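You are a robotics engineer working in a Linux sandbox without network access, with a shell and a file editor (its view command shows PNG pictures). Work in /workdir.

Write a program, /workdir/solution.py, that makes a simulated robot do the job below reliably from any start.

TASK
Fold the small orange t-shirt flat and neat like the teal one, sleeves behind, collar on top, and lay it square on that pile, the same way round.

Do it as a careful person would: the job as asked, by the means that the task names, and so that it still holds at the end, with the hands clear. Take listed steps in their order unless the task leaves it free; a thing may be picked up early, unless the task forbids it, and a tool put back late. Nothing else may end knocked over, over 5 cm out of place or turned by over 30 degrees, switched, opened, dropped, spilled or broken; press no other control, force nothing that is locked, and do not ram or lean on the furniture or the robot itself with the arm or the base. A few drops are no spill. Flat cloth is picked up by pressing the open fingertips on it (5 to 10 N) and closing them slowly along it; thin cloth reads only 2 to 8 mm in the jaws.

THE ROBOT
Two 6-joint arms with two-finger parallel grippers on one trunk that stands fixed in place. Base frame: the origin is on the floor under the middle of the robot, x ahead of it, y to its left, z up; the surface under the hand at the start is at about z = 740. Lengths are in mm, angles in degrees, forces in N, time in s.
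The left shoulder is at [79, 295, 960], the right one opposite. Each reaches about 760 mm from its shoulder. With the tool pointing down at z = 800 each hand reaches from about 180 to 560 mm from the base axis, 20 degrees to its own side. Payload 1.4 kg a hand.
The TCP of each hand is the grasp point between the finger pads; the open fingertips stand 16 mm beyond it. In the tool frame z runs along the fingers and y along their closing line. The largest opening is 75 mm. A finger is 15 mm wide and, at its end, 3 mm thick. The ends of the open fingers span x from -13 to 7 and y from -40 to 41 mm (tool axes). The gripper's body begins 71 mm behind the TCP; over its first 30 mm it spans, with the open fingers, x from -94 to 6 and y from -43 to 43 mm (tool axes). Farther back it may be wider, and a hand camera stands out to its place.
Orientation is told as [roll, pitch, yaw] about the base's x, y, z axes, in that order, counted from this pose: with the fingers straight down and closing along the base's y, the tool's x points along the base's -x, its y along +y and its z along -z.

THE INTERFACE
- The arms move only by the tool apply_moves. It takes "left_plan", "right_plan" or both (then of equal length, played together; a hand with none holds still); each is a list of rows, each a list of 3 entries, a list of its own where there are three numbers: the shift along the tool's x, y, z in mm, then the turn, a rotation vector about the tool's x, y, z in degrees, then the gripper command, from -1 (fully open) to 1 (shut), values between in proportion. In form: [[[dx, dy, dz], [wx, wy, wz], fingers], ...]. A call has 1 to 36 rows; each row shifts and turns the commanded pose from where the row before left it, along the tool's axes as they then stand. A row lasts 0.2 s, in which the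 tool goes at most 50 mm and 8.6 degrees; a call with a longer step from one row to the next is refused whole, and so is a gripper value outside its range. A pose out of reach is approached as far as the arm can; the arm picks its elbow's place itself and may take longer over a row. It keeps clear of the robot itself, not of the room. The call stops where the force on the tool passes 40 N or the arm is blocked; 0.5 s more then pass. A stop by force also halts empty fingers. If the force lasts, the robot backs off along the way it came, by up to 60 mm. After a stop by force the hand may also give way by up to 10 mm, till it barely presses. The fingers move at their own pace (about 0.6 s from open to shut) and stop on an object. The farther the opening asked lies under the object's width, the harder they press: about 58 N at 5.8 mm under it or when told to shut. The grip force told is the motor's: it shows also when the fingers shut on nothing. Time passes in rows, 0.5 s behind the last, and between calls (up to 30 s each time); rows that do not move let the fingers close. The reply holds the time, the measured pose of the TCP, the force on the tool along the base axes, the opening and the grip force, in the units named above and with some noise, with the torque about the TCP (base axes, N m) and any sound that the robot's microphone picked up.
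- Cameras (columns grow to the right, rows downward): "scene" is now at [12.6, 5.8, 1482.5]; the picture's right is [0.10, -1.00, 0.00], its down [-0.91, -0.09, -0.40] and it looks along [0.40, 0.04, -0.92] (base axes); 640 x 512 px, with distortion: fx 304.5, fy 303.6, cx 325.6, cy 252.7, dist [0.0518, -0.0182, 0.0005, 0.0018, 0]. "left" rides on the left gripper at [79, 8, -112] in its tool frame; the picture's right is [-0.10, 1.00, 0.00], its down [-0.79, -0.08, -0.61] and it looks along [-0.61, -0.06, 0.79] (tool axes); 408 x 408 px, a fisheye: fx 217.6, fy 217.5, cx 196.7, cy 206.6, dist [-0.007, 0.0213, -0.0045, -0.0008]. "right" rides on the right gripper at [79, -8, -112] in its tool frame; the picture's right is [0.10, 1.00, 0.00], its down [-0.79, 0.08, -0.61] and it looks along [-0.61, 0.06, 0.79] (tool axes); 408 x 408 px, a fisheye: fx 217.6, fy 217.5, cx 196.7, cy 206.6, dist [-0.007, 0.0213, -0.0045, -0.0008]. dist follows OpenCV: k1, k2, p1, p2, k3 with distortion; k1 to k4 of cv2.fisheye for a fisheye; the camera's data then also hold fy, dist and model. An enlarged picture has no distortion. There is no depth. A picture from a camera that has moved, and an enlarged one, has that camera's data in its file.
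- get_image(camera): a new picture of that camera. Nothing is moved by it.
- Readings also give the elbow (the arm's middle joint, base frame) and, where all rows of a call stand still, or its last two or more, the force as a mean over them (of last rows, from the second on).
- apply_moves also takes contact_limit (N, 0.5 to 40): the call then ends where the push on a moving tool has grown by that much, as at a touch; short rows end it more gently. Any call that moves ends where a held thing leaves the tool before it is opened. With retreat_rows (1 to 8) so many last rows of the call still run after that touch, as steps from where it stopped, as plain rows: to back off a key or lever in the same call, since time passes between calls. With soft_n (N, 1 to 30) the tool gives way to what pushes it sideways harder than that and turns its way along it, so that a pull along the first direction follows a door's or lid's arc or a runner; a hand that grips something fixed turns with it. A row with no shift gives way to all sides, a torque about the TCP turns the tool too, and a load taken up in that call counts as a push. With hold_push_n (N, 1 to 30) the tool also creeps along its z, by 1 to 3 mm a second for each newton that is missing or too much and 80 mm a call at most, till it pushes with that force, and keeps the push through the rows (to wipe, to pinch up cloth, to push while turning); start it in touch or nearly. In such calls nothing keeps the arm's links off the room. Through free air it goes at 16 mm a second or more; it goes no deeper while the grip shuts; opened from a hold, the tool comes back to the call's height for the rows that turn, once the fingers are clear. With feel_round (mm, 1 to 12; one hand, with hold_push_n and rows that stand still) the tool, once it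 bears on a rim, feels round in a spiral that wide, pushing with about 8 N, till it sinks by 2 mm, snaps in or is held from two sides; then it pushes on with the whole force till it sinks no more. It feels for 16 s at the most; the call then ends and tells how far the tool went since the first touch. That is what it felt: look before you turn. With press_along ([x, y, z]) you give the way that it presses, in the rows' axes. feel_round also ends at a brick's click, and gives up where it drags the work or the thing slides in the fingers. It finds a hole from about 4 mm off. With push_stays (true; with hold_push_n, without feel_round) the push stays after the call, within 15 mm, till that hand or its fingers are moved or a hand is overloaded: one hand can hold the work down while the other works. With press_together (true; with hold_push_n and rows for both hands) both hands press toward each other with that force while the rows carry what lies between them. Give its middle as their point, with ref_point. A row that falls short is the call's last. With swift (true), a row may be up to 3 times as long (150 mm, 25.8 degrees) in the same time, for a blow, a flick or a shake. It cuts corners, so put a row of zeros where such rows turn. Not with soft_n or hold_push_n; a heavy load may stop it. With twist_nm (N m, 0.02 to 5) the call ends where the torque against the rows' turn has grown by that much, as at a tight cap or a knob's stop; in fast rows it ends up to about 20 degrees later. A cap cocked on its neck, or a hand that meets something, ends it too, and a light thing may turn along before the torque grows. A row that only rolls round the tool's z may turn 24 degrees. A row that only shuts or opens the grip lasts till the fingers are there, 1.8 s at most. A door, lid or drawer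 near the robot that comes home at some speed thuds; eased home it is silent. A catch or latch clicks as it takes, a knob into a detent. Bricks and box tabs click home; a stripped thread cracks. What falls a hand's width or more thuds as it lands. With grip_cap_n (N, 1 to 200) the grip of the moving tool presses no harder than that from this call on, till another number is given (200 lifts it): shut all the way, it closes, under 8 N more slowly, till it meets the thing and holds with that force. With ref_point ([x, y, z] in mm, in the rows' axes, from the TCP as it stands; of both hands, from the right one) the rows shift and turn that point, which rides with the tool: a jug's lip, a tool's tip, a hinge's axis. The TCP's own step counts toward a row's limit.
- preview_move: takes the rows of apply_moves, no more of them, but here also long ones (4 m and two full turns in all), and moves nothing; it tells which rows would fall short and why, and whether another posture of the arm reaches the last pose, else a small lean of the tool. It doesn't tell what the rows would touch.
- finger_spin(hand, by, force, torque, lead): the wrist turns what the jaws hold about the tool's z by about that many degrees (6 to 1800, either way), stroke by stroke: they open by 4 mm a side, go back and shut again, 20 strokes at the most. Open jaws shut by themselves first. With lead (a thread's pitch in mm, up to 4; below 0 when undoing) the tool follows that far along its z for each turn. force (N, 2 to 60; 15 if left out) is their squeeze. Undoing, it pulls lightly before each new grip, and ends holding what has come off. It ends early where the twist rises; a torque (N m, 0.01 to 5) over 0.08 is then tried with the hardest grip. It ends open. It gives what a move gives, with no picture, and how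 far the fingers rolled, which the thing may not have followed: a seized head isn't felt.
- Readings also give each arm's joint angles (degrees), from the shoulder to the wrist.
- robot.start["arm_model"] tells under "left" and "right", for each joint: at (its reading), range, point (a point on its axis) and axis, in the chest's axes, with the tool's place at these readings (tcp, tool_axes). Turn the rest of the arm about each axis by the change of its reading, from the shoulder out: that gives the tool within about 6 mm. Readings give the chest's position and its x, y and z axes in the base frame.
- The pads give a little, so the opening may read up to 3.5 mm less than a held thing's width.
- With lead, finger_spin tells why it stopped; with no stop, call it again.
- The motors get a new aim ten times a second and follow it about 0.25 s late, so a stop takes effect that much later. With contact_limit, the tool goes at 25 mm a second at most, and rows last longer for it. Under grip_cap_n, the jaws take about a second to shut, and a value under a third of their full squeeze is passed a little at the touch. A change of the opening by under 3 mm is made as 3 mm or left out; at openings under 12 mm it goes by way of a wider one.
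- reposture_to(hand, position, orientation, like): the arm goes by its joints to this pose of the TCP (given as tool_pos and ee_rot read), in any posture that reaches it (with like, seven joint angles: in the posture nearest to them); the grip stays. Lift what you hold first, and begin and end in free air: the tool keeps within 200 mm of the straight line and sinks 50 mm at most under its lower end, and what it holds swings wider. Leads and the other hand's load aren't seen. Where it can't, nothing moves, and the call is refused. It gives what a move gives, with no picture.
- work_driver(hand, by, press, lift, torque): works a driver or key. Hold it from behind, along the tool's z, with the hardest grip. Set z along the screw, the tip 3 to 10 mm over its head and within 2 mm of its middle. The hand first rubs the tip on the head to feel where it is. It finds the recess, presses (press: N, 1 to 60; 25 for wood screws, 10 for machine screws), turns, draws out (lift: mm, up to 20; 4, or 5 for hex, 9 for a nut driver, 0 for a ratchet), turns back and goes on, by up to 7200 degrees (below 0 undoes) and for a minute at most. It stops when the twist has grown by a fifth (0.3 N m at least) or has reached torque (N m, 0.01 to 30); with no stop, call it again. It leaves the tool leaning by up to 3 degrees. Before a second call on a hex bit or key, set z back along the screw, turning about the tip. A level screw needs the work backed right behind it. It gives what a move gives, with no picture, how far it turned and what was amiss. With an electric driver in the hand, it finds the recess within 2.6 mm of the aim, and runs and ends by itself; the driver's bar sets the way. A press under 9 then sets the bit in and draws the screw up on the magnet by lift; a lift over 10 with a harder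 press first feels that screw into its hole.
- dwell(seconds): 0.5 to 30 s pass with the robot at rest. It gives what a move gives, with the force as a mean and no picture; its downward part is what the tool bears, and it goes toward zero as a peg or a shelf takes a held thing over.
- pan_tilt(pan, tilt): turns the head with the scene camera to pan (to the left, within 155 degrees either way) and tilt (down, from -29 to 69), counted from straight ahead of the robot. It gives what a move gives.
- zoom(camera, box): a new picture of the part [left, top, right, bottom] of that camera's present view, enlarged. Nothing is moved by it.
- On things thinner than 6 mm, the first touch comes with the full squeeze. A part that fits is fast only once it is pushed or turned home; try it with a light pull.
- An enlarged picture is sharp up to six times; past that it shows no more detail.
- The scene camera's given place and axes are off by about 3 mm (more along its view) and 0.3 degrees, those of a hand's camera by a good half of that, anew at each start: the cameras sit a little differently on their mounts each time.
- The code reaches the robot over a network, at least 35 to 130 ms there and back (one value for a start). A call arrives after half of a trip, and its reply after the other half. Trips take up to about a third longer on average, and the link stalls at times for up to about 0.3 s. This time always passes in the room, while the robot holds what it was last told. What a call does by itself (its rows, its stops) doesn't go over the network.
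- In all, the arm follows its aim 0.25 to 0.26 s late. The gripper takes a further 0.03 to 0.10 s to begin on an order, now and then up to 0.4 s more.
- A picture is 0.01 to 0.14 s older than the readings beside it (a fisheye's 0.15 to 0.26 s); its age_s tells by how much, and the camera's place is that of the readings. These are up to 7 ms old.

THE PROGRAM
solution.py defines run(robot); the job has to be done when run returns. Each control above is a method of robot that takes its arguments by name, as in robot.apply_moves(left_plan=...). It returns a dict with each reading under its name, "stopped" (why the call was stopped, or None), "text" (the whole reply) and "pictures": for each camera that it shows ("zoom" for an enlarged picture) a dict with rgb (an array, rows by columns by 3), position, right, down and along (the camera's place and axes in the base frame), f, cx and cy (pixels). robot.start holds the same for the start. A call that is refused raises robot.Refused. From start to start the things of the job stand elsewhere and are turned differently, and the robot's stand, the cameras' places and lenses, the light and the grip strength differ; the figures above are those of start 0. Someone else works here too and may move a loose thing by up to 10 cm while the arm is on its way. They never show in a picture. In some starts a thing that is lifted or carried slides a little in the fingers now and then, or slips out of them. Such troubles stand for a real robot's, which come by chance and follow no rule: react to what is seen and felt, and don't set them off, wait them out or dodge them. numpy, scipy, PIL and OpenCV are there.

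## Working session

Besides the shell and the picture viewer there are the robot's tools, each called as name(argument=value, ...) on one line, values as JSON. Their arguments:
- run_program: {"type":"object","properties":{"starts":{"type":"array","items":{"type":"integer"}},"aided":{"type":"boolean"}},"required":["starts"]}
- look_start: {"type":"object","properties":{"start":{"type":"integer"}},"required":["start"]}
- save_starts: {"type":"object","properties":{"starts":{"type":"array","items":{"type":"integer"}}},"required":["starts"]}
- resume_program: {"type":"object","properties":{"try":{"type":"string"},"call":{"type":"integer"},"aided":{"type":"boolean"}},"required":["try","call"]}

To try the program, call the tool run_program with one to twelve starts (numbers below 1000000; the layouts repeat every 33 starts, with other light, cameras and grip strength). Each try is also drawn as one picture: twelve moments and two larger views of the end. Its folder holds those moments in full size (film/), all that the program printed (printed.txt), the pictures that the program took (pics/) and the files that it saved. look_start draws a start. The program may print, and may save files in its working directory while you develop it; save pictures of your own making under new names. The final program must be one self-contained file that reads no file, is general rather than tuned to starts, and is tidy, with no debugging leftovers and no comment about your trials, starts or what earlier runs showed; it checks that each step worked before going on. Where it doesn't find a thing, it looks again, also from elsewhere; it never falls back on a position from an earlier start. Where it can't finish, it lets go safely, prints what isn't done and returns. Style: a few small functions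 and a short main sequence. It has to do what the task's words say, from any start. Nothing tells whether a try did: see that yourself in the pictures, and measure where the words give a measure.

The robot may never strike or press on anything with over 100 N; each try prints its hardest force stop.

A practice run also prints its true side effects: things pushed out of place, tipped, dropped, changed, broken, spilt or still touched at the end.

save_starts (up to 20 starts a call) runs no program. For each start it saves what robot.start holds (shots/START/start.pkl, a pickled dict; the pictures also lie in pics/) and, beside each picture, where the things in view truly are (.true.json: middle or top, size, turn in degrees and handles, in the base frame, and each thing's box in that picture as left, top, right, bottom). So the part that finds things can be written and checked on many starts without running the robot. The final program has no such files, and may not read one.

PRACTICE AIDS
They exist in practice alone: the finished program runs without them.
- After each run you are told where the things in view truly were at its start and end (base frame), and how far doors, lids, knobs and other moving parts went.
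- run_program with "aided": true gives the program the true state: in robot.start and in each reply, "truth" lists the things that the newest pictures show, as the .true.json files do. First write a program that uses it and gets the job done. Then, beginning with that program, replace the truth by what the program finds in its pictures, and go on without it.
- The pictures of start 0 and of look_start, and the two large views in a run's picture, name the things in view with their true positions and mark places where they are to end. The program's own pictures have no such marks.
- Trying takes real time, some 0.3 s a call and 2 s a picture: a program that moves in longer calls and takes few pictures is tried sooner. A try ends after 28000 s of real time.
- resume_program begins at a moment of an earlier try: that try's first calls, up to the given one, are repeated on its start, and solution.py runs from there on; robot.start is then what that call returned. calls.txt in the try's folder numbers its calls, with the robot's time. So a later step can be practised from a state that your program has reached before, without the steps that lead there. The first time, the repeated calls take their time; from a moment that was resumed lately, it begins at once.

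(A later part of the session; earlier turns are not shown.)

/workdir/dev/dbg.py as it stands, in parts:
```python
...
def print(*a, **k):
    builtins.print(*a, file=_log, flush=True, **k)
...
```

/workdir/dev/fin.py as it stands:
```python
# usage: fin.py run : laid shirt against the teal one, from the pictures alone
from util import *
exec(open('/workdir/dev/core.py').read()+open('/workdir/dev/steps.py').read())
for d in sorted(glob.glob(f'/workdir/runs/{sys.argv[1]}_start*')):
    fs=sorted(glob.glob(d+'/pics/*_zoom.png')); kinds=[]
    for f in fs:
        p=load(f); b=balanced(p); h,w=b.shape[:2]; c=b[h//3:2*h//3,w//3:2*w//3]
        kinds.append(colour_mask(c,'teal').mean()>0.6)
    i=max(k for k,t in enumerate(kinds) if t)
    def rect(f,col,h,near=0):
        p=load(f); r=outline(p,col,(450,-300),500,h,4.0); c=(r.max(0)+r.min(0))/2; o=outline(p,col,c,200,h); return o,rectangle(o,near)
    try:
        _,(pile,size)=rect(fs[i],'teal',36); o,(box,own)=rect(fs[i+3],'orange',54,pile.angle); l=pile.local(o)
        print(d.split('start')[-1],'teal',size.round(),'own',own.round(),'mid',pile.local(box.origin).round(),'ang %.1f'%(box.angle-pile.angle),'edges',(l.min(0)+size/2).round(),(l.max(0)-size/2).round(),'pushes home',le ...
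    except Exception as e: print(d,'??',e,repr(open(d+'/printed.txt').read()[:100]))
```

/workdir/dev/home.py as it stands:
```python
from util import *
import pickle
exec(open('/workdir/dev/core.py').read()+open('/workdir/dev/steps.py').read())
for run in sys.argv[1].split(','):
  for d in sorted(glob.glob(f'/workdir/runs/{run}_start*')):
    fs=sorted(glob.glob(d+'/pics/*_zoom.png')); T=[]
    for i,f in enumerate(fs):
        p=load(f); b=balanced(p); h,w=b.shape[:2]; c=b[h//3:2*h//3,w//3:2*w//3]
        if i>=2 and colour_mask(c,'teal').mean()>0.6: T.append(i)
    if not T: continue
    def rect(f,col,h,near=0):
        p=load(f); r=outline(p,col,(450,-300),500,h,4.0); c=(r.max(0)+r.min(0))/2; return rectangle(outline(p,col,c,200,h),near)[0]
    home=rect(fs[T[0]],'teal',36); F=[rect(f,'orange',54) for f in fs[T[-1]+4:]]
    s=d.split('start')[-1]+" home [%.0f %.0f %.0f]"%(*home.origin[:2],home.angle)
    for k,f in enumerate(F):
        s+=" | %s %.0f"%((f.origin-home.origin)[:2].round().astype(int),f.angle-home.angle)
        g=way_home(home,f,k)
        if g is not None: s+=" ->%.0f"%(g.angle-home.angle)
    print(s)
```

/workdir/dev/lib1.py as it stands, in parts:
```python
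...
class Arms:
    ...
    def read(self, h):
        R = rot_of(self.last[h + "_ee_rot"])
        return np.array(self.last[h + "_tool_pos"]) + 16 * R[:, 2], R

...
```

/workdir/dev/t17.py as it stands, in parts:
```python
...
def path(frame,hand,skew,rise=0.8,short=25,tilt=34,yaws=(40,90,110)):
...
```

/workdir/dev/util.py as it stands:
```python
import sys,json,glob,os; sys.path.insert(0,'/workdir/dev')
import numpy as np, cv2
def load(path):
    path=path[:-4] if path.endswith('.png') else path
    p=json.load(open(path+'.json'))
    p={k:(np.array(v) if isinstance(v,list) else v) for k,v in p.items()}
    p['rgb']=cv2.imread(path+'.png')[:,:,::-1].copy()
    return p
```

View /workdir/dev/o1.png

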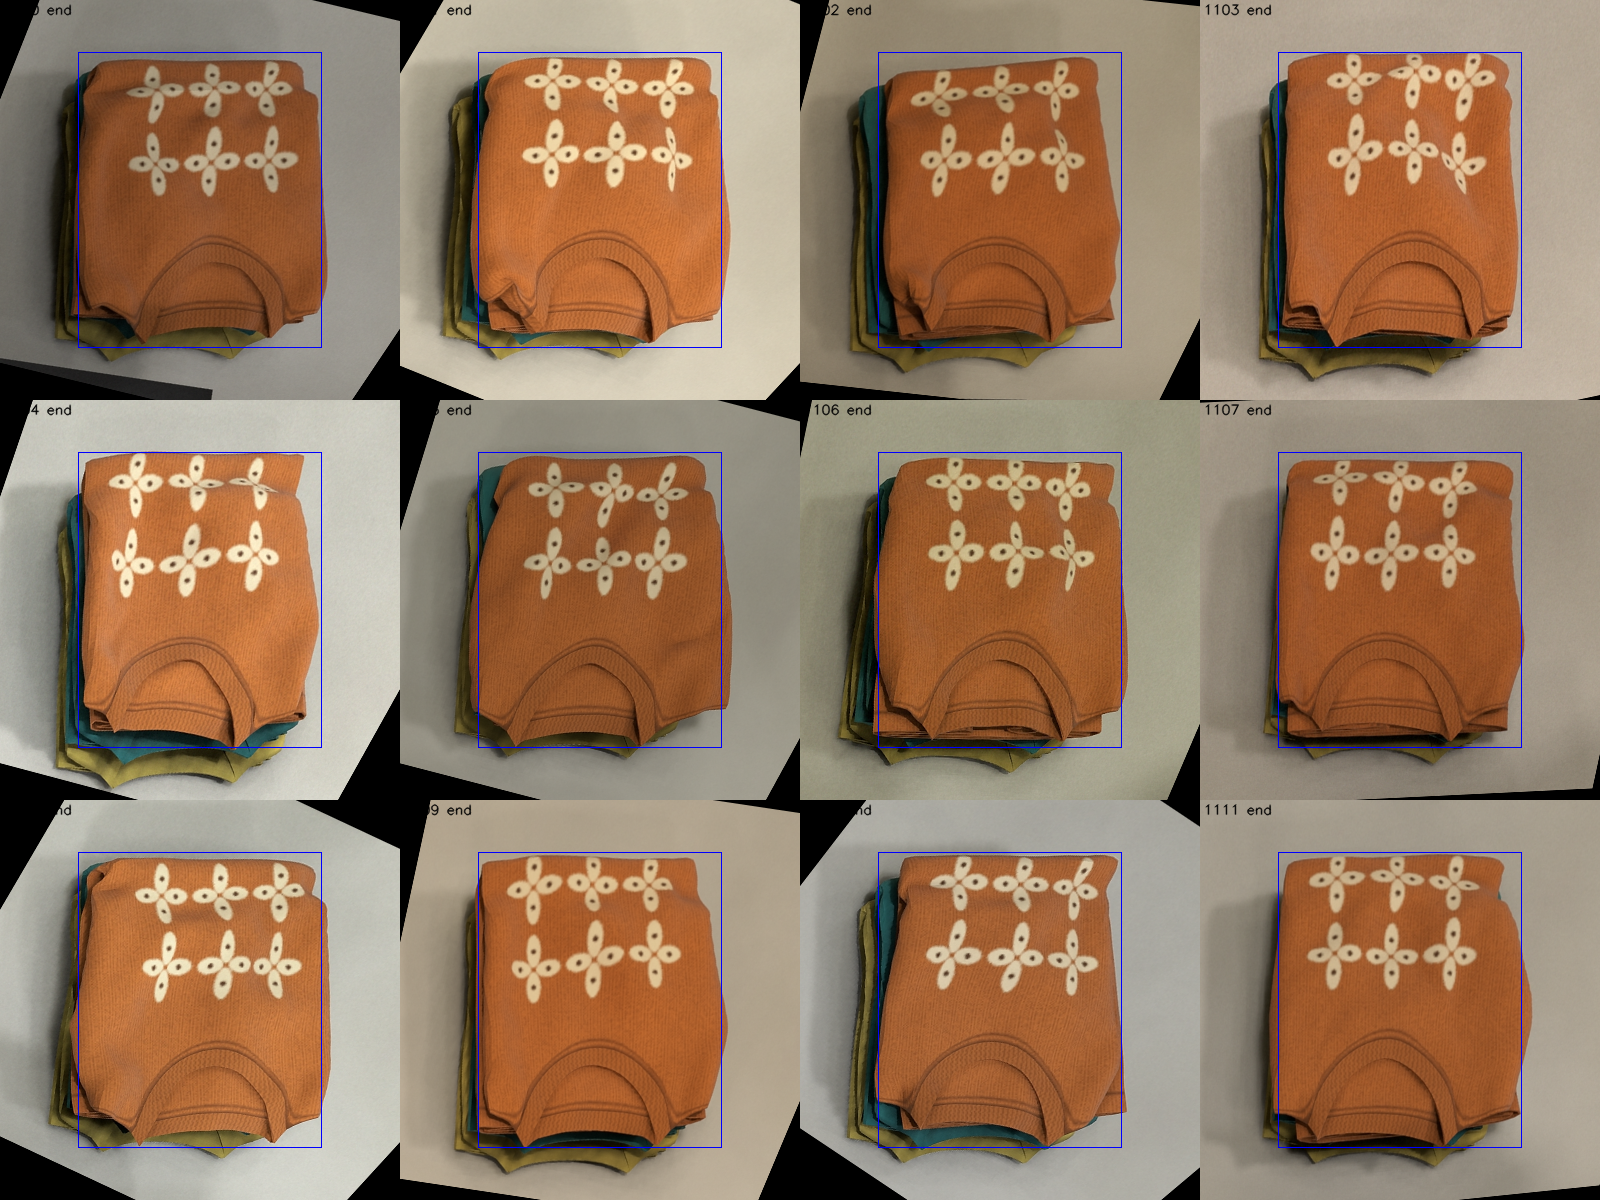

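run_program(starts=[1112,1113,1114,1115,1116,1117,1118,1119,1120,1121,1122,1123])

```text
start 1112: the program ran to its end; ended at 249 s after 194 calls; force stops 0; side effects: none; picture: runs/086_start1112/film.png
truly, at the start (base frame, mm): small orange t-shirt middle [426.0, 54.0, 742.0], its own corners (two of the hem, then the upper outer ends) [[661.0, 215.0, 742.0], [653.0, -118.0, 742.0], [305.0, -195.0, 743.0], [317.0, 309.0, 743.0]], the middle of its top edge [223.0, 59.0, 742.0], 100% lying open; folded teal t-shirt middle [359.0, -329.0, 771.0], turned 92.0 degrees; folded yellow t-shirt middle [348.0, -322.0, 750.0], turned 89.0 degrees
truly, at the end (base frame, mm): small orange t-shirt middle [375.0, -328.0, 796.0], its own corners (two of the hem, then the upper outer ends) [[280.0, -319.0, 794.0], [286.0, -270.0, 792.0], [351.0, -373.0, 806.0], [404.0, -355.0, 790.0]], the middle of its top edge [269.0, -304.0, 793.0], 24% lying open; folded teal t-shirt middle [361.0, -332.0, 771.0], turned 87.0 degrees; folded yellow t-shirt middle [348.0, -325.0, 750.0], turned 85.0 degrees

start 1113: the program ran to its end; ended at 267 s after 199 calls; force stops 0; side effects: none; picture: runs/086_start1113/film.png
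truly, at the start (base frame, mm): small orange t-shirt middle [487.0, -34.0, 742.0], its own corners (two of the hem, then the upper outer ends) [[698.0, 158.0, 742.0], [736.0, -173.0, 742.0], [401.0, -298.0, 743.0], [344.0, 204.0, 743.0]], the middle of its top edge [285.0, -57.0, 742.0], 100% lying open; folded teal t-shirt middle [428.0, -560.0, 771.0], turned 85.0 degrees; folded yellow t-shirt middle [418.0, -547.0, 750.0], turned 83.0 degrees
truly, at the end (base frame, mm): small orange t-shirt middle [446.0, -559.0, 795.0], its own corners (two of the hem, then the upper outer ends) [[348.0, -589.0, 792.0], [344.0, -542.0, 792.0], [429.0, -617.0, 798.0], [498.0, -591.0, 790.0]], the middle of its top edge [335.0, -557.0, 789.0], 25% lying open; folded teal t-shirt middle [430.0, -556.0, 771.0], turned 93.0 degrees; folded yellow t-shirt middle [416.0, -555.0, 750.0], turned 91.0 degrees

start 1114: the program ran to its end; ended at 274 s after 198 calls; force stops 0; side effects: none; picture: runs/086_start1114/film.png
truly, at the start (base frame, mm): small orange t-shirt middle [511.0, -51.0, 742.0], its own corners (two of the hem, then the upper outer ends) [[764.0, 81.0, 742.0], [717.0, -249.0, 742.0], [362.0, -285.0, 743.0], [433.0, 215.0, 743.0]], the middle of its top edge [310.0, -23.0, 742.0], 100% lying open; folded teal t-shirt middle [558.0, -482.0, 771.0], turned 110.0 degrees; folded yellow t-shirt middle [545.0, -480.0, 750.0], turned 107.0 degrees
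truly, at the end (base frame, mm): small orange t-shirt middle [556.0, -478.0, 794.0], its own corners (two of the hem, then the upper outer ends) [[465.0, -521.0, 791.0], [455.0, -480.0, 792.0], [548.0, -537.0, 797.0], [562.0, -458.0, 794.0]], the middle of its top edge [454.0, -520.0, 788.0], 26% lying open

start 1115: the program ran to its end; ended at 281 s after 215 calls; force stops 0; side effects: none; picture: runs/086_start1115/film.png
truly, at the start (base frame, mm): small orange t-shirt middle [469.0, 27.0, 742.0], its own corners (two of the hem, then the upper outer ends) [[693.0, 203.0, 742.0], [708.0, -129.0, 742.0], [366.0, -231.0, 743.0], [343.0, 273.0, 743.0]], the middle of its top edge [266.0, 17.0, 742.0], 100% lying open
truly, at the end (base frame, mm): small orange t-shirt middle [461.0, -426.0, 795.0], its own corners (two of the hem, then the upper outer ends) [[356.0, -462.0, 799.0], [349.0, -434.0, 800.0], [454.0, -487.0, 797.0], [506.0, -424.0, 787.0]], the middle of its top edge [360.0, -437.0, 801.0], 25% lying open; folded teal t-shirt middle [456.0, -425.0, 771.0], turned 98.0 degrees; folded yellow t-shirt middle [442.0, -429.0, 750.0], turned 97.0 degrees

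start 1116: the program ran to its end; ended at 279 s after 212 calls; force stops 0; side effects: none; picture: runs/086_start1116/film.png
truly, at the start (base frame, mm): small orange t-shirt middle [412.0, 9.0, 742.0], its own corners (two of the hem, then the upper outer ends) [[601.0, 223.0, 742.0], [674.0, -102.0, 742.0], [356.0, -262.0, 743.0], [245.0, 230.0, 743.0]], the middle of its top edge [214.0, -35.0, 742.0], 100% lying open; folded teal t-shirt middle [335.0, -469.0, 771.0], turned 112.0 degrees; folded yellow t-shirt middle [323.0, -466.0, 750.0], turned 110.0 degrees
truly, at the end (base frame, mm): small orange t-shirt middle [362.0, -467.0, 795.0], its own corners (two of the hem, then the upper outer ends) [[268.0, -496.0, 796.0], [257.0, -489.0, 793.0], [348.0, -528.0, 800.0], [369.0, -423.0, 790.0]], the middle of its top edge [254.0, -480.0, 796.0], 25% lying open; folded teal t-shirt middle [353.0, -469.0, 771.0], turned 104.0 degrees; folded yellow t-shirt middle [341.0, -476.0, 750.0], turned 102.0 degrees

start 1117: the program ran to its end; ended at 278 s after 212 calls; force stops 0; side effects: none; picture: runs/086_start1117/film.png
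truly, at the start (base frame, mm): small orange t-shirt middle [407.0, 50.0, 742.0], its own corners (two of the hem, then the upper outer ends) [[602.0, 258.0, 742.0], [666.0, -69.0, 742.0], [343.0, -220.0, 743.0], [245.0, 275.0, 743.0]], the middle of its top edge [208.0, 10.0, 742.0], 100% lying open; folded teal t-shirt middle [328.0, -395.0, 771.0], turned 77.0 degrees; folded yellow t-shirt middle [320.0, -383.0, 750.0], turned 75.0 degrees
truly, at the end (base frame, mm): small orange t-shirt middle [346.0, -402.0, 794.0], its own corners (two of the hem, then the upper outer ends) [[251.0, -382.0, 791.0], [258.0, -340.0, 792.0], [312.0, -415.0, 803.0], [382.0, -410.0, 786.0]], the middle of its top edge [241.0, -374.0, 791.0], 27% lying open; folded teal t-shirt middle [340.0, -397.0, 771.0], turned 76.0 degrees; folded yellow t-shirt middle [323.0, -388.0, 750.0], turned 75.0 degrees

start 1118: the program ran to its end; ended at 265 s after 205 calls; force stops 0; side effects: none; picture: runs/086_start1118/film.png
truly, at the start (base frame, mm): small orange t-shirt middle [439.0, 145.0, 742.0], its own corners (two of the hem, then the upper outer ends) [[669.0, 313.0, 742.0], [672.0, -20.0, 742.0], [326.0, -108.0, 743.0], [322.0, 396.0, 743.0]], the middle of its top edge [236.0, 144.0, 742.0], 100% lying open; folded teal t-shirt middle [431.0, -339.0, 771.0], turned 99.0 degrees; folded yellow t-shirt middle [417.0, -340.0, 750.0], turned 97.0 degrees
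truly, at the end (base frame, mm): small orange t-shirt middle [430.0, -334.0, 795.0], its own corners (two of the hem, then the upper outer ends) [[341.0, -376.0, 792.0], [335.0, -338.0, 791.0], [426.0, -340.0, 795.0], [384.0, -306.0, 790.0]], the middle of its top edge [328.0, -370.0, 786.0], 26% lying open

start 1119: the program ran to its end; ended at 254 s after 197 calls; force stops 0; side effects: none; picture: runs/086_start1119/film.png
truly, at the start (base frame, mm): small orange t-shirt middle [492.0, 73.0, 742.0], its own corners (two of the hem, then the upper outer ends) [[723.0, 240.0, 742.0], [724.0, -93.0, 742.0], [378.0, -180.0, 743.0], [376.0, 325.0, 743.0]], the middle of its top edge [289.0, 72.0, 742.0], 100% lying open; folded teal t-shirt middle [436.0, -395.0, 771.0], turned 121.0 degrees; folded yellow t-shirt middle [424.0, -391.0, 750.0], turned 118.0 degrees
truly, at the end (base frame, mm): small orange t-shirt middle [431.0, -391.0, 795.0], its own corners (two of the hem, then the upper outer ends) [[351.0, -449.0, 792.0], [321.0, -405.0, 796.0], [435.0, -442.0, 796.0], [417.0, -397.0, 788.0]], the middle of its top edge [336.0, -444.0, 790.0], 27% lying open; folded teal t-shirt middle [431.0, -394.0, 771.0], turned 113.0 degrees; folded yellow t-shirt middle [417.0, -398.0, 750.0], turned 112.0 degrees

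start 1120: the program ran to its end; ended at 289 s after 229 calls; force stops 0; side effects: none; picture: runs/086_start1120/film.png
truly, at the start (base frame, mm): small orange t-shirt middle [421.0, 107.0, 742.0], its own corners (two of the hem, then the upper outer ends) [[684.0, 217.0, 742.0], [609.0, -107.0, 742.0], [252.0, -112.0, 743.0], [366.0, 379.0, 743.0]], the middle of its top edge [224.0, 153.0, 742.0], 100% lying open; folded teal t-shirt middle [410.0, -361.0, 771.0], turned 70.0 degrees; folded yellow t-shirt middle [404.0, -352.0, 750.0], turned 68.0 degrees
truly, at the end (base frame, mm): small orange t-shirt middle [418.0, -358.0, 796.0], its own corners (two of the hem, then the upper outer ends) [[312.0, -351.0, 799.0], [314.0, -334.0, 794.0], [396.0, -400.0, 794.0], [435.0, -327.0, 790.0]], the middle of its top edge [316.0, -353.0, 801.0], 23% lying open; folded teal t-shirt middle [412.0, -357.0, 771.0], turned 80.0 degrees; folded yellow t-shirt middle [402.0, -347.0, 750.0], turned 77.0 degrees

start 1121: the program ran to its end; ended at 258 s after 196 calls; force stops 0; side effects: none; picture: runs/086_start1121/film.png
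truly, at the start (base frame, mm): small orange t-shirt middle [429.0, -59.0, 742.0], its own corners (two of the hem, then the upper outer ends) [[671.0, 92.0, 742.0], [649.0, -240.0, 742.0], [297.0, -303.0, 743.0], [331.0, 201.0, 743.0]], the middle of its top edge [227.0, -45.0, 742.0], 100% lying open; folded teal t-shirt middle [307.0, -510.0, 771.0], turned 87.0 degrees; folded yellow t-shirt middle [297.0, -498.0, 750.0], turned 84.0 degrees
truly, at the end (base frame, mm): small orange t-shirt middle [319.0, -522.0, 796.0], its own corners (two of the hem, then the upper outer ends) [[216.0, -532.0, 793.0], [217.0, -505.0, 791.0], [302.0, -561.0, 814.0], [369.0, -548.0, 792.0]], the middle of its top edge [211.0, -510.0, 793.0], 25% lying open; folded teal t-shirt middle [306.0, -515.0, 771.0], turned 90.0 degrees; folded yellow t-shirt middle [296.0, -505.0, 750.0], turned 91.0 degrees

start 1122: the program ran to its end; ended at 267 s after 211 calls; force stops 0; side effects: none; picture: runs/086_start1122/film.png
truly, at the start (base frame, mm): small orange t-shirt middle [445.0, 68.0, 742.0], its own corners (two of the hem, then the upper outer ends) [[697.0, 201.0, 742.0], [652.0, -129.0, 742.0], [297.0, -167.0, 743.0], [366.0, 333.0, 743.0]], the middle of its top edge [244.0, 95.0, 742.0], 100% lying open; folded teal t-shirt middle [449.0, -390.0, 771.0], turned 114.0 degrees; folded yellow t-shirt middle [436.0, -386.0, 750.0], turned 112.0 degrees
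truly, at the end (base frame, mm): small orange t-shirt middle [449.0, -385.0, 795.0], its own corners (two of the hem, then the upper outer ends) [[365.0, -454.0, 792.0], [345.0, -407.0, 794.0], [448.0, -433.0, 803.0], [457.0, -375.0, 786.0]], the middle of its top edge [353.0, -432.0, 790.0], 26% lying open; folded teal t-shirt middle [448.0, -391.0, 771.0], turned 113.0 degrees; folded yellow t-shirt middle [431.0, -393.0, 750.0], turned 112.0 degrees

start 1123: the program ran to its end; ended at 249 s after 196 calls; force stops 0; side effects: none; picture: runs/086_start1123/film.png
truly, at the start (base frame, mm): small orange t-shirt middle [435.0, 23.0, 742.0], its own corners (two of the hem, then the upper outer ends) [[647.0, 214.0, 742.0], [683.0, -118.0, 742.0], [348.0, -240.0, 743.0], [294.0, 262.0, 743.0]], the middle of its top edge [233.0, 2.0, 742.0], 100% lying open; folded teal t-shirt middle [365.0, -412.0, 771.0], turned 97.0 degrees; folded yellow t-shirt middle [351.0, -410.0, 750.0], turned 94.0 degrees
truly, at the end (base frame, mm): small orange t-shirt middle [387.0, -404.0, 795.0], its own corners (two of the hem, then the upper outer ends) [[291.0, -430.0, 794.0], [290.0, -398.0, 798.0], [375.0, -449.0, 794.0], [413.0, -405.0, 786.0]], the middle of its top edge [277.0, -419.0, 785.0], 25% lying open; folded teal t-shirt middle [391.0, -411.0, 771.0], turned 98.0 degrees; folded yellow t-shirt middle [367.0, -418.0, 750.0], turned 97.0 degrees
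```

```bash
cd /workdir/dev; python3 fin.py 086; python3 end.py o1 086 1112,1113,1114,1115,1116,1117,1118,1119,1120,1121,1122,1123 400; python3 home.py 086
```

```text
1112 teal [220. 183.] own [226. 175.] mid [9. 8.] ang -3.8 edges [4. 9.] [16.  7.] pushes home 1 ''
1113 teal [218. 185.] own [224. 184.] mid [ 8. -1.] ang 0.7 edges [ 5. -2.] [12. -3.] pushes home 1 ''
1114 teal [221. 187.] own [230. 193.] mid [5. 1.] ang 2.1 edges [-1.  1.] [8. 4.] pushes home 1 ''
1115 teal [217. 185.] own [220. 177.] mid [-1. -2.] ang 3.2 edges [-7.  1.] [-1. -6.] pushes home 1 ''
1116 teal [219. 182.] own [225. 188.] mid [4. 5.] ang -0.3 edges [1. 2.] [6. 7.] pushes home 3 ''
1117 teal [220. 183.] own [228. 201.] mid [5. 3.] ang -1.1 edges [-0. -5.] [ 9. 13.] pushes home 1 ''
1118 teal [218. 186.] own [226. 204.] mid [-2.  3.] ang 3.4 edges [ -8. -11.] [ 1. 10.] pushes home 1 ''
1119 teal [219. 185.] own [222. 196.] mid [2. 1.] ang 2.7 edges [-0. -5.] [8. 4.] pushes home 1 ''
1120 teal [218. 184.] own [219. 167.] mid [ 5. -1.] ang 5.4 edges [0. 4.] [ 7. -8.] pushes home 1 ''
1121 teal [219. 181.] own [225. 188.] mid [9. 2.] ang -0.2 edges [ 6. -1.] [13.  6.] pushes home 1 ''
1122 teal [219. 186.] own [225. 196.] mid [9. 1.] ang 3.1 edges [ 6. -4.] [10.  3.] pushes home 1 ''
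1123 teal [219. 185.] own [229. 185.] mid [1. 5.] ang 0.5 edges [-4.  6.] [6. 6.] pushes home 1 ''
1112 home [357 -328 2] | [44 75] -24 ->-5 | [9 3] -8
1113 home [419 -546 -5] | [  5 264] 13 ->3 | [11  0] 8
1114 home [562 -484 19] | [-69 240] -6 ->-1 | [-8 -4] -0
1115 home [443 -431 1] | [-19 125] 13 ->3 | [3 4] 10
1116 home [337 -464 21] | [ 61 214] -35 ->-9 | [30 14] -8 ->-9 | [14 46] -13 ->-9 | [18  1] -9
1117 home [324 -397 -13] | [ 73 135] -1 ->-0 | [11 -7] -2
1118 home [420 -343 9] | [-8 52] -1 ->-0 | [-4  0] 4
1119 home [434 -392 30] | [-28 103] -23 ->-5 | [-11  -1] -5
1120 home [405 -354 -19] | [23 89] 25 ->5 | [8 1] 14
1121 home [300 -504 -4] | [ 85 256] -15 ->-3 | [  5 -17] 5
1122 home [451 -388 24] | [-24  99] -13 ->-3 | [-2 -3] 3
1123 home [360 -408 7] | [ 18 117] -8 ->-2 | [14  3] 1
```

View /workdir/dev/o1.png

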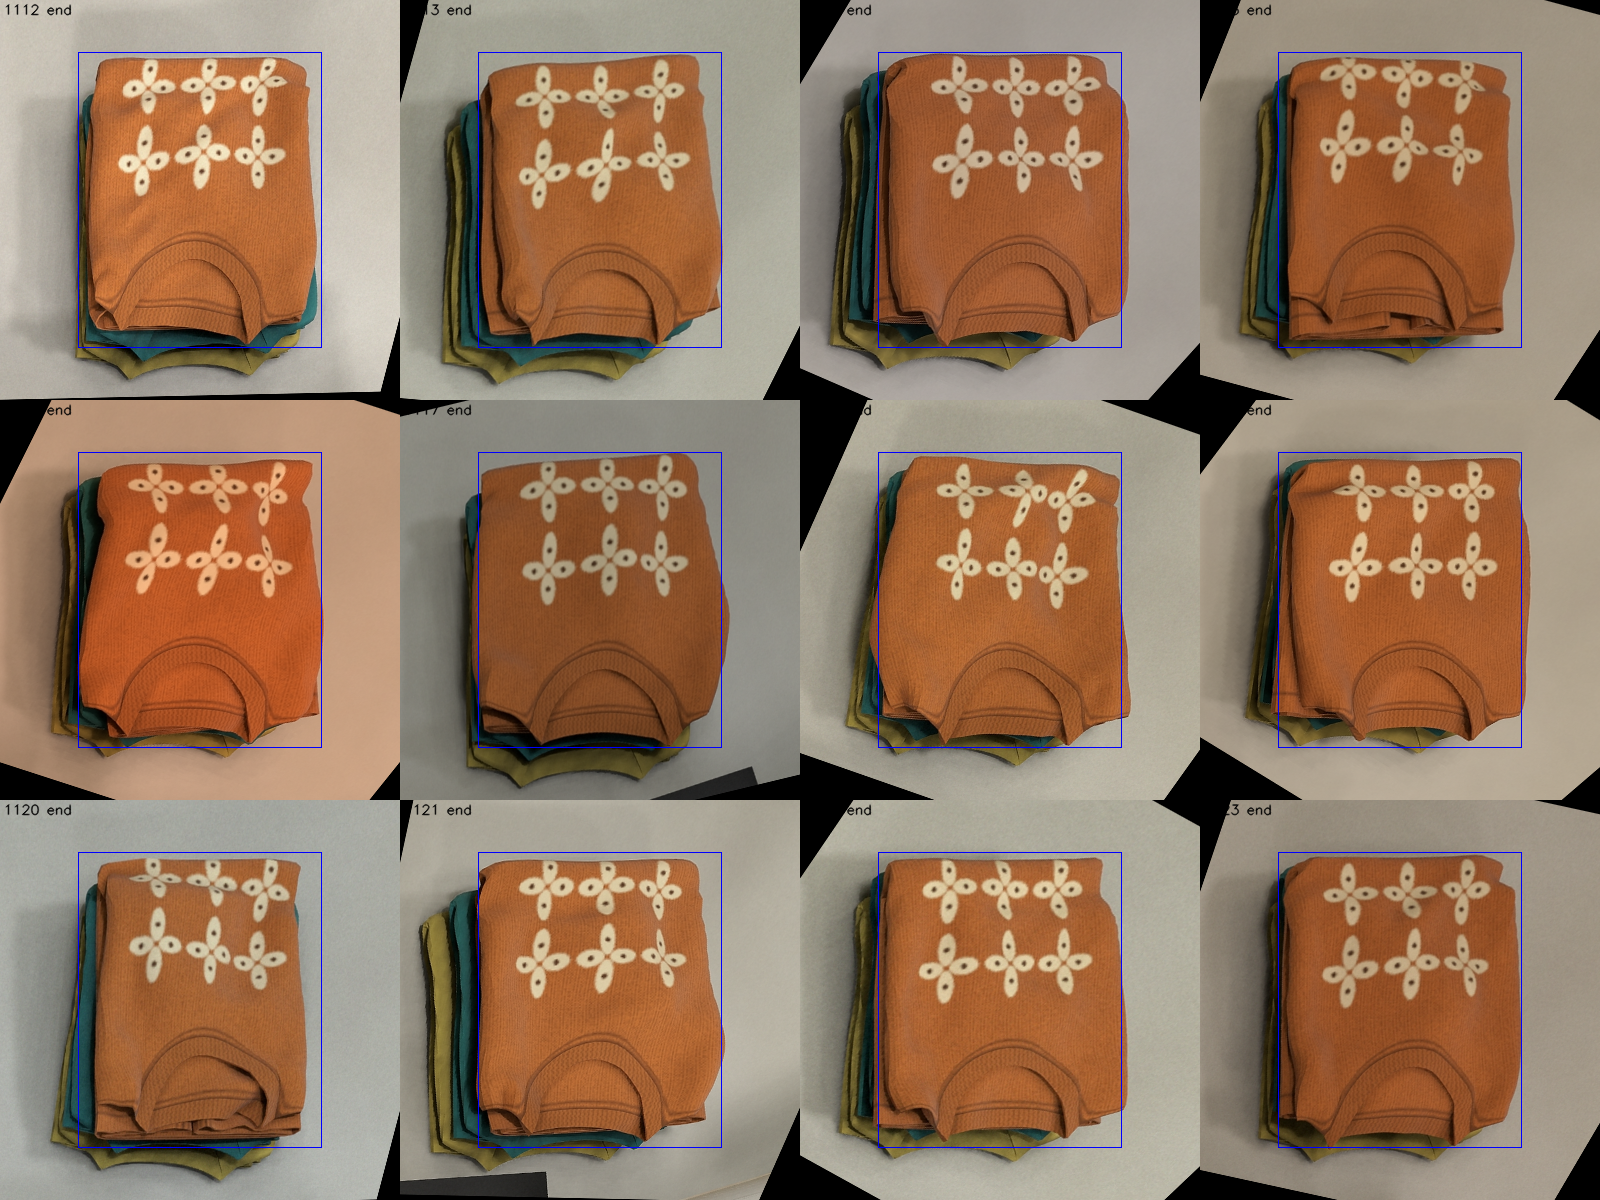

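```bash
cd /workdir/runs; head -30 086_start1120/calls.txt | cut -c1-220; echo; grep -hiE "stop|thud|slip|left the|refus|sound|reach" 085_*/calls.txt 086_*/calls.txt | cut -c1-200 | head -20; ls 086_start1120 086_start1120/pics | head -120 | tr '\n' ' '; cat ../dev/seq.py
```

```text
1 1.5 s pan_tilt
2 2.4 s apply_moves
3 6.2 s apply_moves
4 6.3 s get_image
5 6.5 s zoom
6 6.6 s get_image
7 6.8 s zoom
8 12.2 s apply_moves
9 12.3 s get_image
10 13.5 s apply_moves
11 14.9 s apply_moves
12 15.7 s apply_moves
13 16.5 s apply_moves
14 18.0 s apply_moves
15 19.6 s apply_moves
16 20.4 s apply_moves
17 22.0 s apply_moves
18 23.1 s apply_moves
19 24.1 s apply_moves
20 25.3 s apply_moves
21 29.7 s apply_moves
22 29.9 s get_image
23 30.0 s zoom
24 35.0 s apply_moves
25 35.1 s get_image
26 36.2 s apply_moves
27 37.1 s apply_moves
28 38.3 s apply_moves
29 39.3 s apply_moves
30 40.1 s apply_moves

086_start1120: calls.txt film film.png pics printed.txt solution.py  086_start1120/pics: 000_left.json 000_left.png 000_right.json 000_right.png 000_scene.json 000_scene.png 005_scene.json 005_scene.png 006_zoom.json 006_zoom.png 007_scene.json 007_scene.png 008_zoom.json 008_zoom.png 011_scene.json 011_scene.png 027_scene.json 027_scene.png 028_zoom.json 028_zoom.png 031_scene.json 031_scene.png 037_left.json 037_left.png 039_right.json 039_right.png 045_left.json 045_left.png 047_right.json 047_right.png 052_left.json 052_left.png 066_scene.json 066_scene.png 067_zoom.json 067_zoom.png 069_scene.json 069_scene.png 081_scene.json 081_scene.png 082_zoom.json 082_zoom.png 085_scene.json 085_scene.png 091_left.json 091_left.png 093_right.json 093_right.png 099_left.json 099_left.png 100_right.json 100_right.png 107_left.json 107_left.png 121_scene.json 121_scene.png 122_zoom.json 122_zoom.png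 124_scene.json 124_scene.png 141_scene.json 141_scene.png 142_zoom.json 142_zoom.png 144_scene.json 144_scene.png 155_scene.json 155_scene.png 156_zoom.json 156_zoom.png 158_scene.json 158_scene.png 164_left.json 164_left.png 165_right.json 165_right.png 172_left.json 172_left.png 173_right.json 173_right.png 179_left.json 179_left.png 180_right.json 180_right.png 186_scene.json 186_scene.png 187_zoom.json 187_zoom.png 196_scene.json 196_scene.png 197_zoom.json 197_zoom.png 198_scene.json 198_scene.png 199_zoom.json 199_zoom.png 200_scene.json 200_scene.png 201_zoom.json 201_zoom.png 203_scene.json 203_scene.png 212_scene.json 212_scene.png 213_zoom.json 213_zoom.png 214_scene.json 214_scene.png 215_zoom.json 215_zoom.png 217_scene.json # usage: seq.py out run start : all zooms as top views
from util import *
from core import *
out,run,s=sys.argv[1:4]; ims=[]
for f in sorted(glob.glob(f'/workdir/runs/{run}_start{s}/pics/*_zoom.png')):
    p=load(f); o=outline(p,'orange',(450,0),500,8,3.0)
    if o is None: continue
    c=(o.max(0)+o.min(0))/2
    uv=project(p,np.array([[c[0],c[1],745]]))[0]
    if np.abs(uv/np.array(p['rgb'].shape[1::-1])-0.5).max()>0.2: continue
    x,y=np.meshgrid(c[0]+np.linspace(270,-270,460),c[1]+np.linspace(270,-270,460),indexing='ij')
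    uv=project(p,np.dstack([x,y,np.full_like(x,748)])).astype(np.float32)
    im=cv2.remap(p['rgb'],uv[...,0],uv[...,1],cv2.INTER_CUBIC)[...,::-1].astype(float)
    im=(im*(200/np.percentile(im,90))).clip(0,255).astype(np.uint8); cv2.putText(im,f.split('/')[-1][:3],(3,14),0,0.5,(0,0,255),1,cv2.LINE_AA); ims.append(im)
while len(ims)%4: ims.append(np.zeros_like(ims[0]))
cv2.imwrite(f'/workdir/dev/{out}.png',np.vstack([np.hstack(ims[i:i+4]) for i in range(0,len(ims),4)]))
```

```bash
cd /workdir/dev; python3 seq.py o2 086 1120; python3 seq.py o3 086 1115
```

```text
(no output)
```

View /workdir/dev/o2.png

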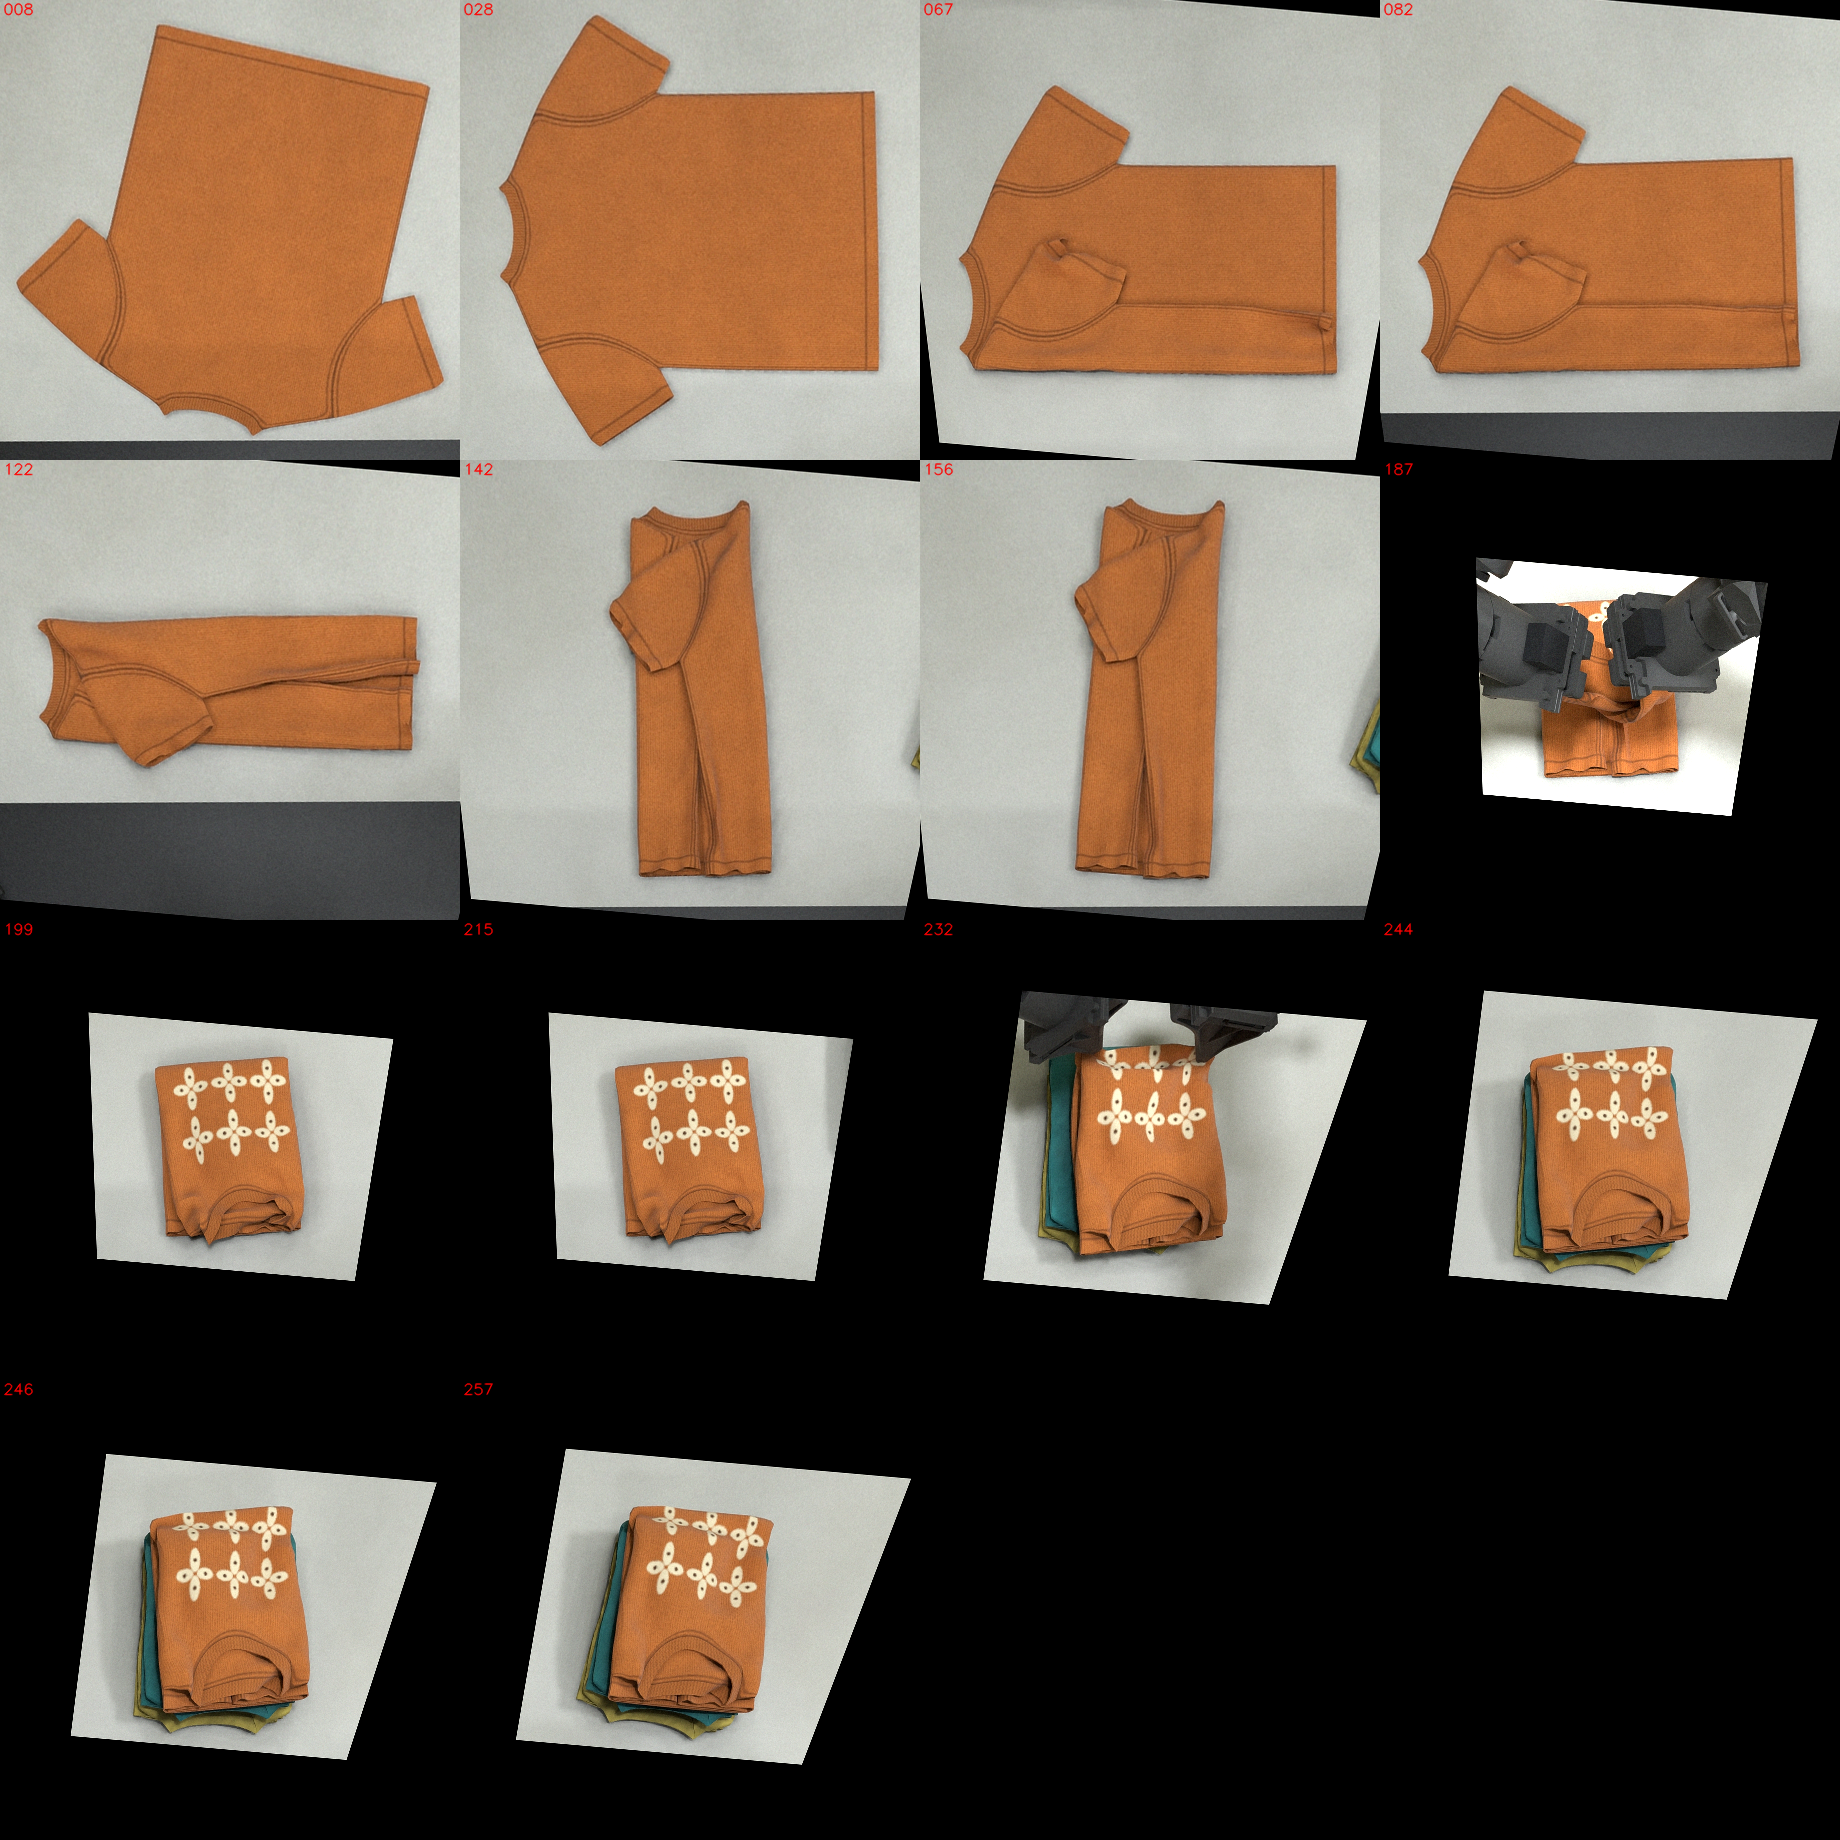

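```bash
cd /workdir/runs; python3 - <<'E'
import glob,os
for d in sorted(glob.glob('085_*')+glob.glob('086_*')):
    fs=sorted(os.path.basename(f)[:-4] for f in glob.glob(d+'/pics/*.png'))
    s=''.join({'scene':'s','zoom':'Z','left':'h','right':'h'}[f[4:]] for f in fs if not f.startswith('000'))
    import re
    s=re.sub('h+','P',s).replace('sZ','L')
    print(d[-4:],s,'pinch phases',s.count('P'),'printed',repr(open(d+'/printed.txt').read()))
E
```

```text
1100 LLsLsPLsLsPLsLsPLLLLsLsLLsPLLLsL pinch phases 4 printed ''
1101 LLsLsPLsLsPLsLsPLsPLLLLsLLsPLLLsL pinch phases 5 printed ''
1102 LLsLsPLsLsPLsLsPLLLLsLLsPLLLsL pinch phases 4 printed ''
1103 LLsLsPLsLsPLsLsPLLLLsLLsPLLLsL pinch phases 4 printed ''
1104 LLsLsPLsLsPLsLsPLLLLsLLsPLLLsL pinch phases 4 printed ''
1105 LLsLsPLsLsPLsLsPLLLLLsPLLL pinch phases 4 printed ''
1106 LLsLsPLsLsPLsLsPLLLLsLLsPLLLsL pinch phases 4 printed ''
1107 LLsLsPLsLsPLsLsPLLLLsLLsPLLLsL pinch phases 4 printed ''
1108 LLsLsPLsLsPLsLsPLLLLsLLsPLLLsL pinch phases 4 printed ''
1109 LLsLsPLsLsPLsLsPLLLLsLLsPLLLsL pinch phases 4 printed ''
1110 LLsLsPLsLsPLsLsPLLLLsLLsPLLLsL pinch phases 4 printed ''
1111 LLsLsPLsLsPLsLsPLLLLsLLsPLLLsL pinch phases 4 printed ''
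1112 LLsLsPLsLsPLsLsPLLLLsLLsPLLLsL pinch phases 4 printed ''
1113 LLsLsPLsLsPLsLsPLLLLsLLsPLLLsL pinch phases 4 printed ''
1114 LLsLsPLsLsPLsLsPLLLLsLLsPLLLsL pinch phases 4 printed ''
1115 LLsLsPLsLsPLsLsPLLLLsLLsPLLLsL pinch phases 4 printed ''
1116 LLsLsPLsLsPLsLsPLLLLsLLsPLLLsLsLsL pinch phases 4 printed ''
1117 LLsLsPLsLsPLsLsPLLLLsLLsPLLLsL pinch phases 4 printed ''
1118 LLsLsPLsLsPLsLsPLLLLsLLsPLLLsL pinch phases 4 printed ''
1119 LLsLsPLsLsPLsLsPLLLLsLLsPLLLsL pinch phases 4 printed ''
1120 LLsLsPLsLsPLsLsLsPLLLLsLLsPLLLsL pinch phases 4 printed ''
1121 LLsLsPLsLsPLsLsPLLLLsLLsPLLLsL pinch phases 4 printed ''
1122 LLsLsPLsLsPLsLsPLLLLsLLsPLLLsL pinch phases 4 printed ''
1123 LLsLsPLsLsPLsLsPLLLLsLLsPLLLsL pinch phases 4 printed ''
```

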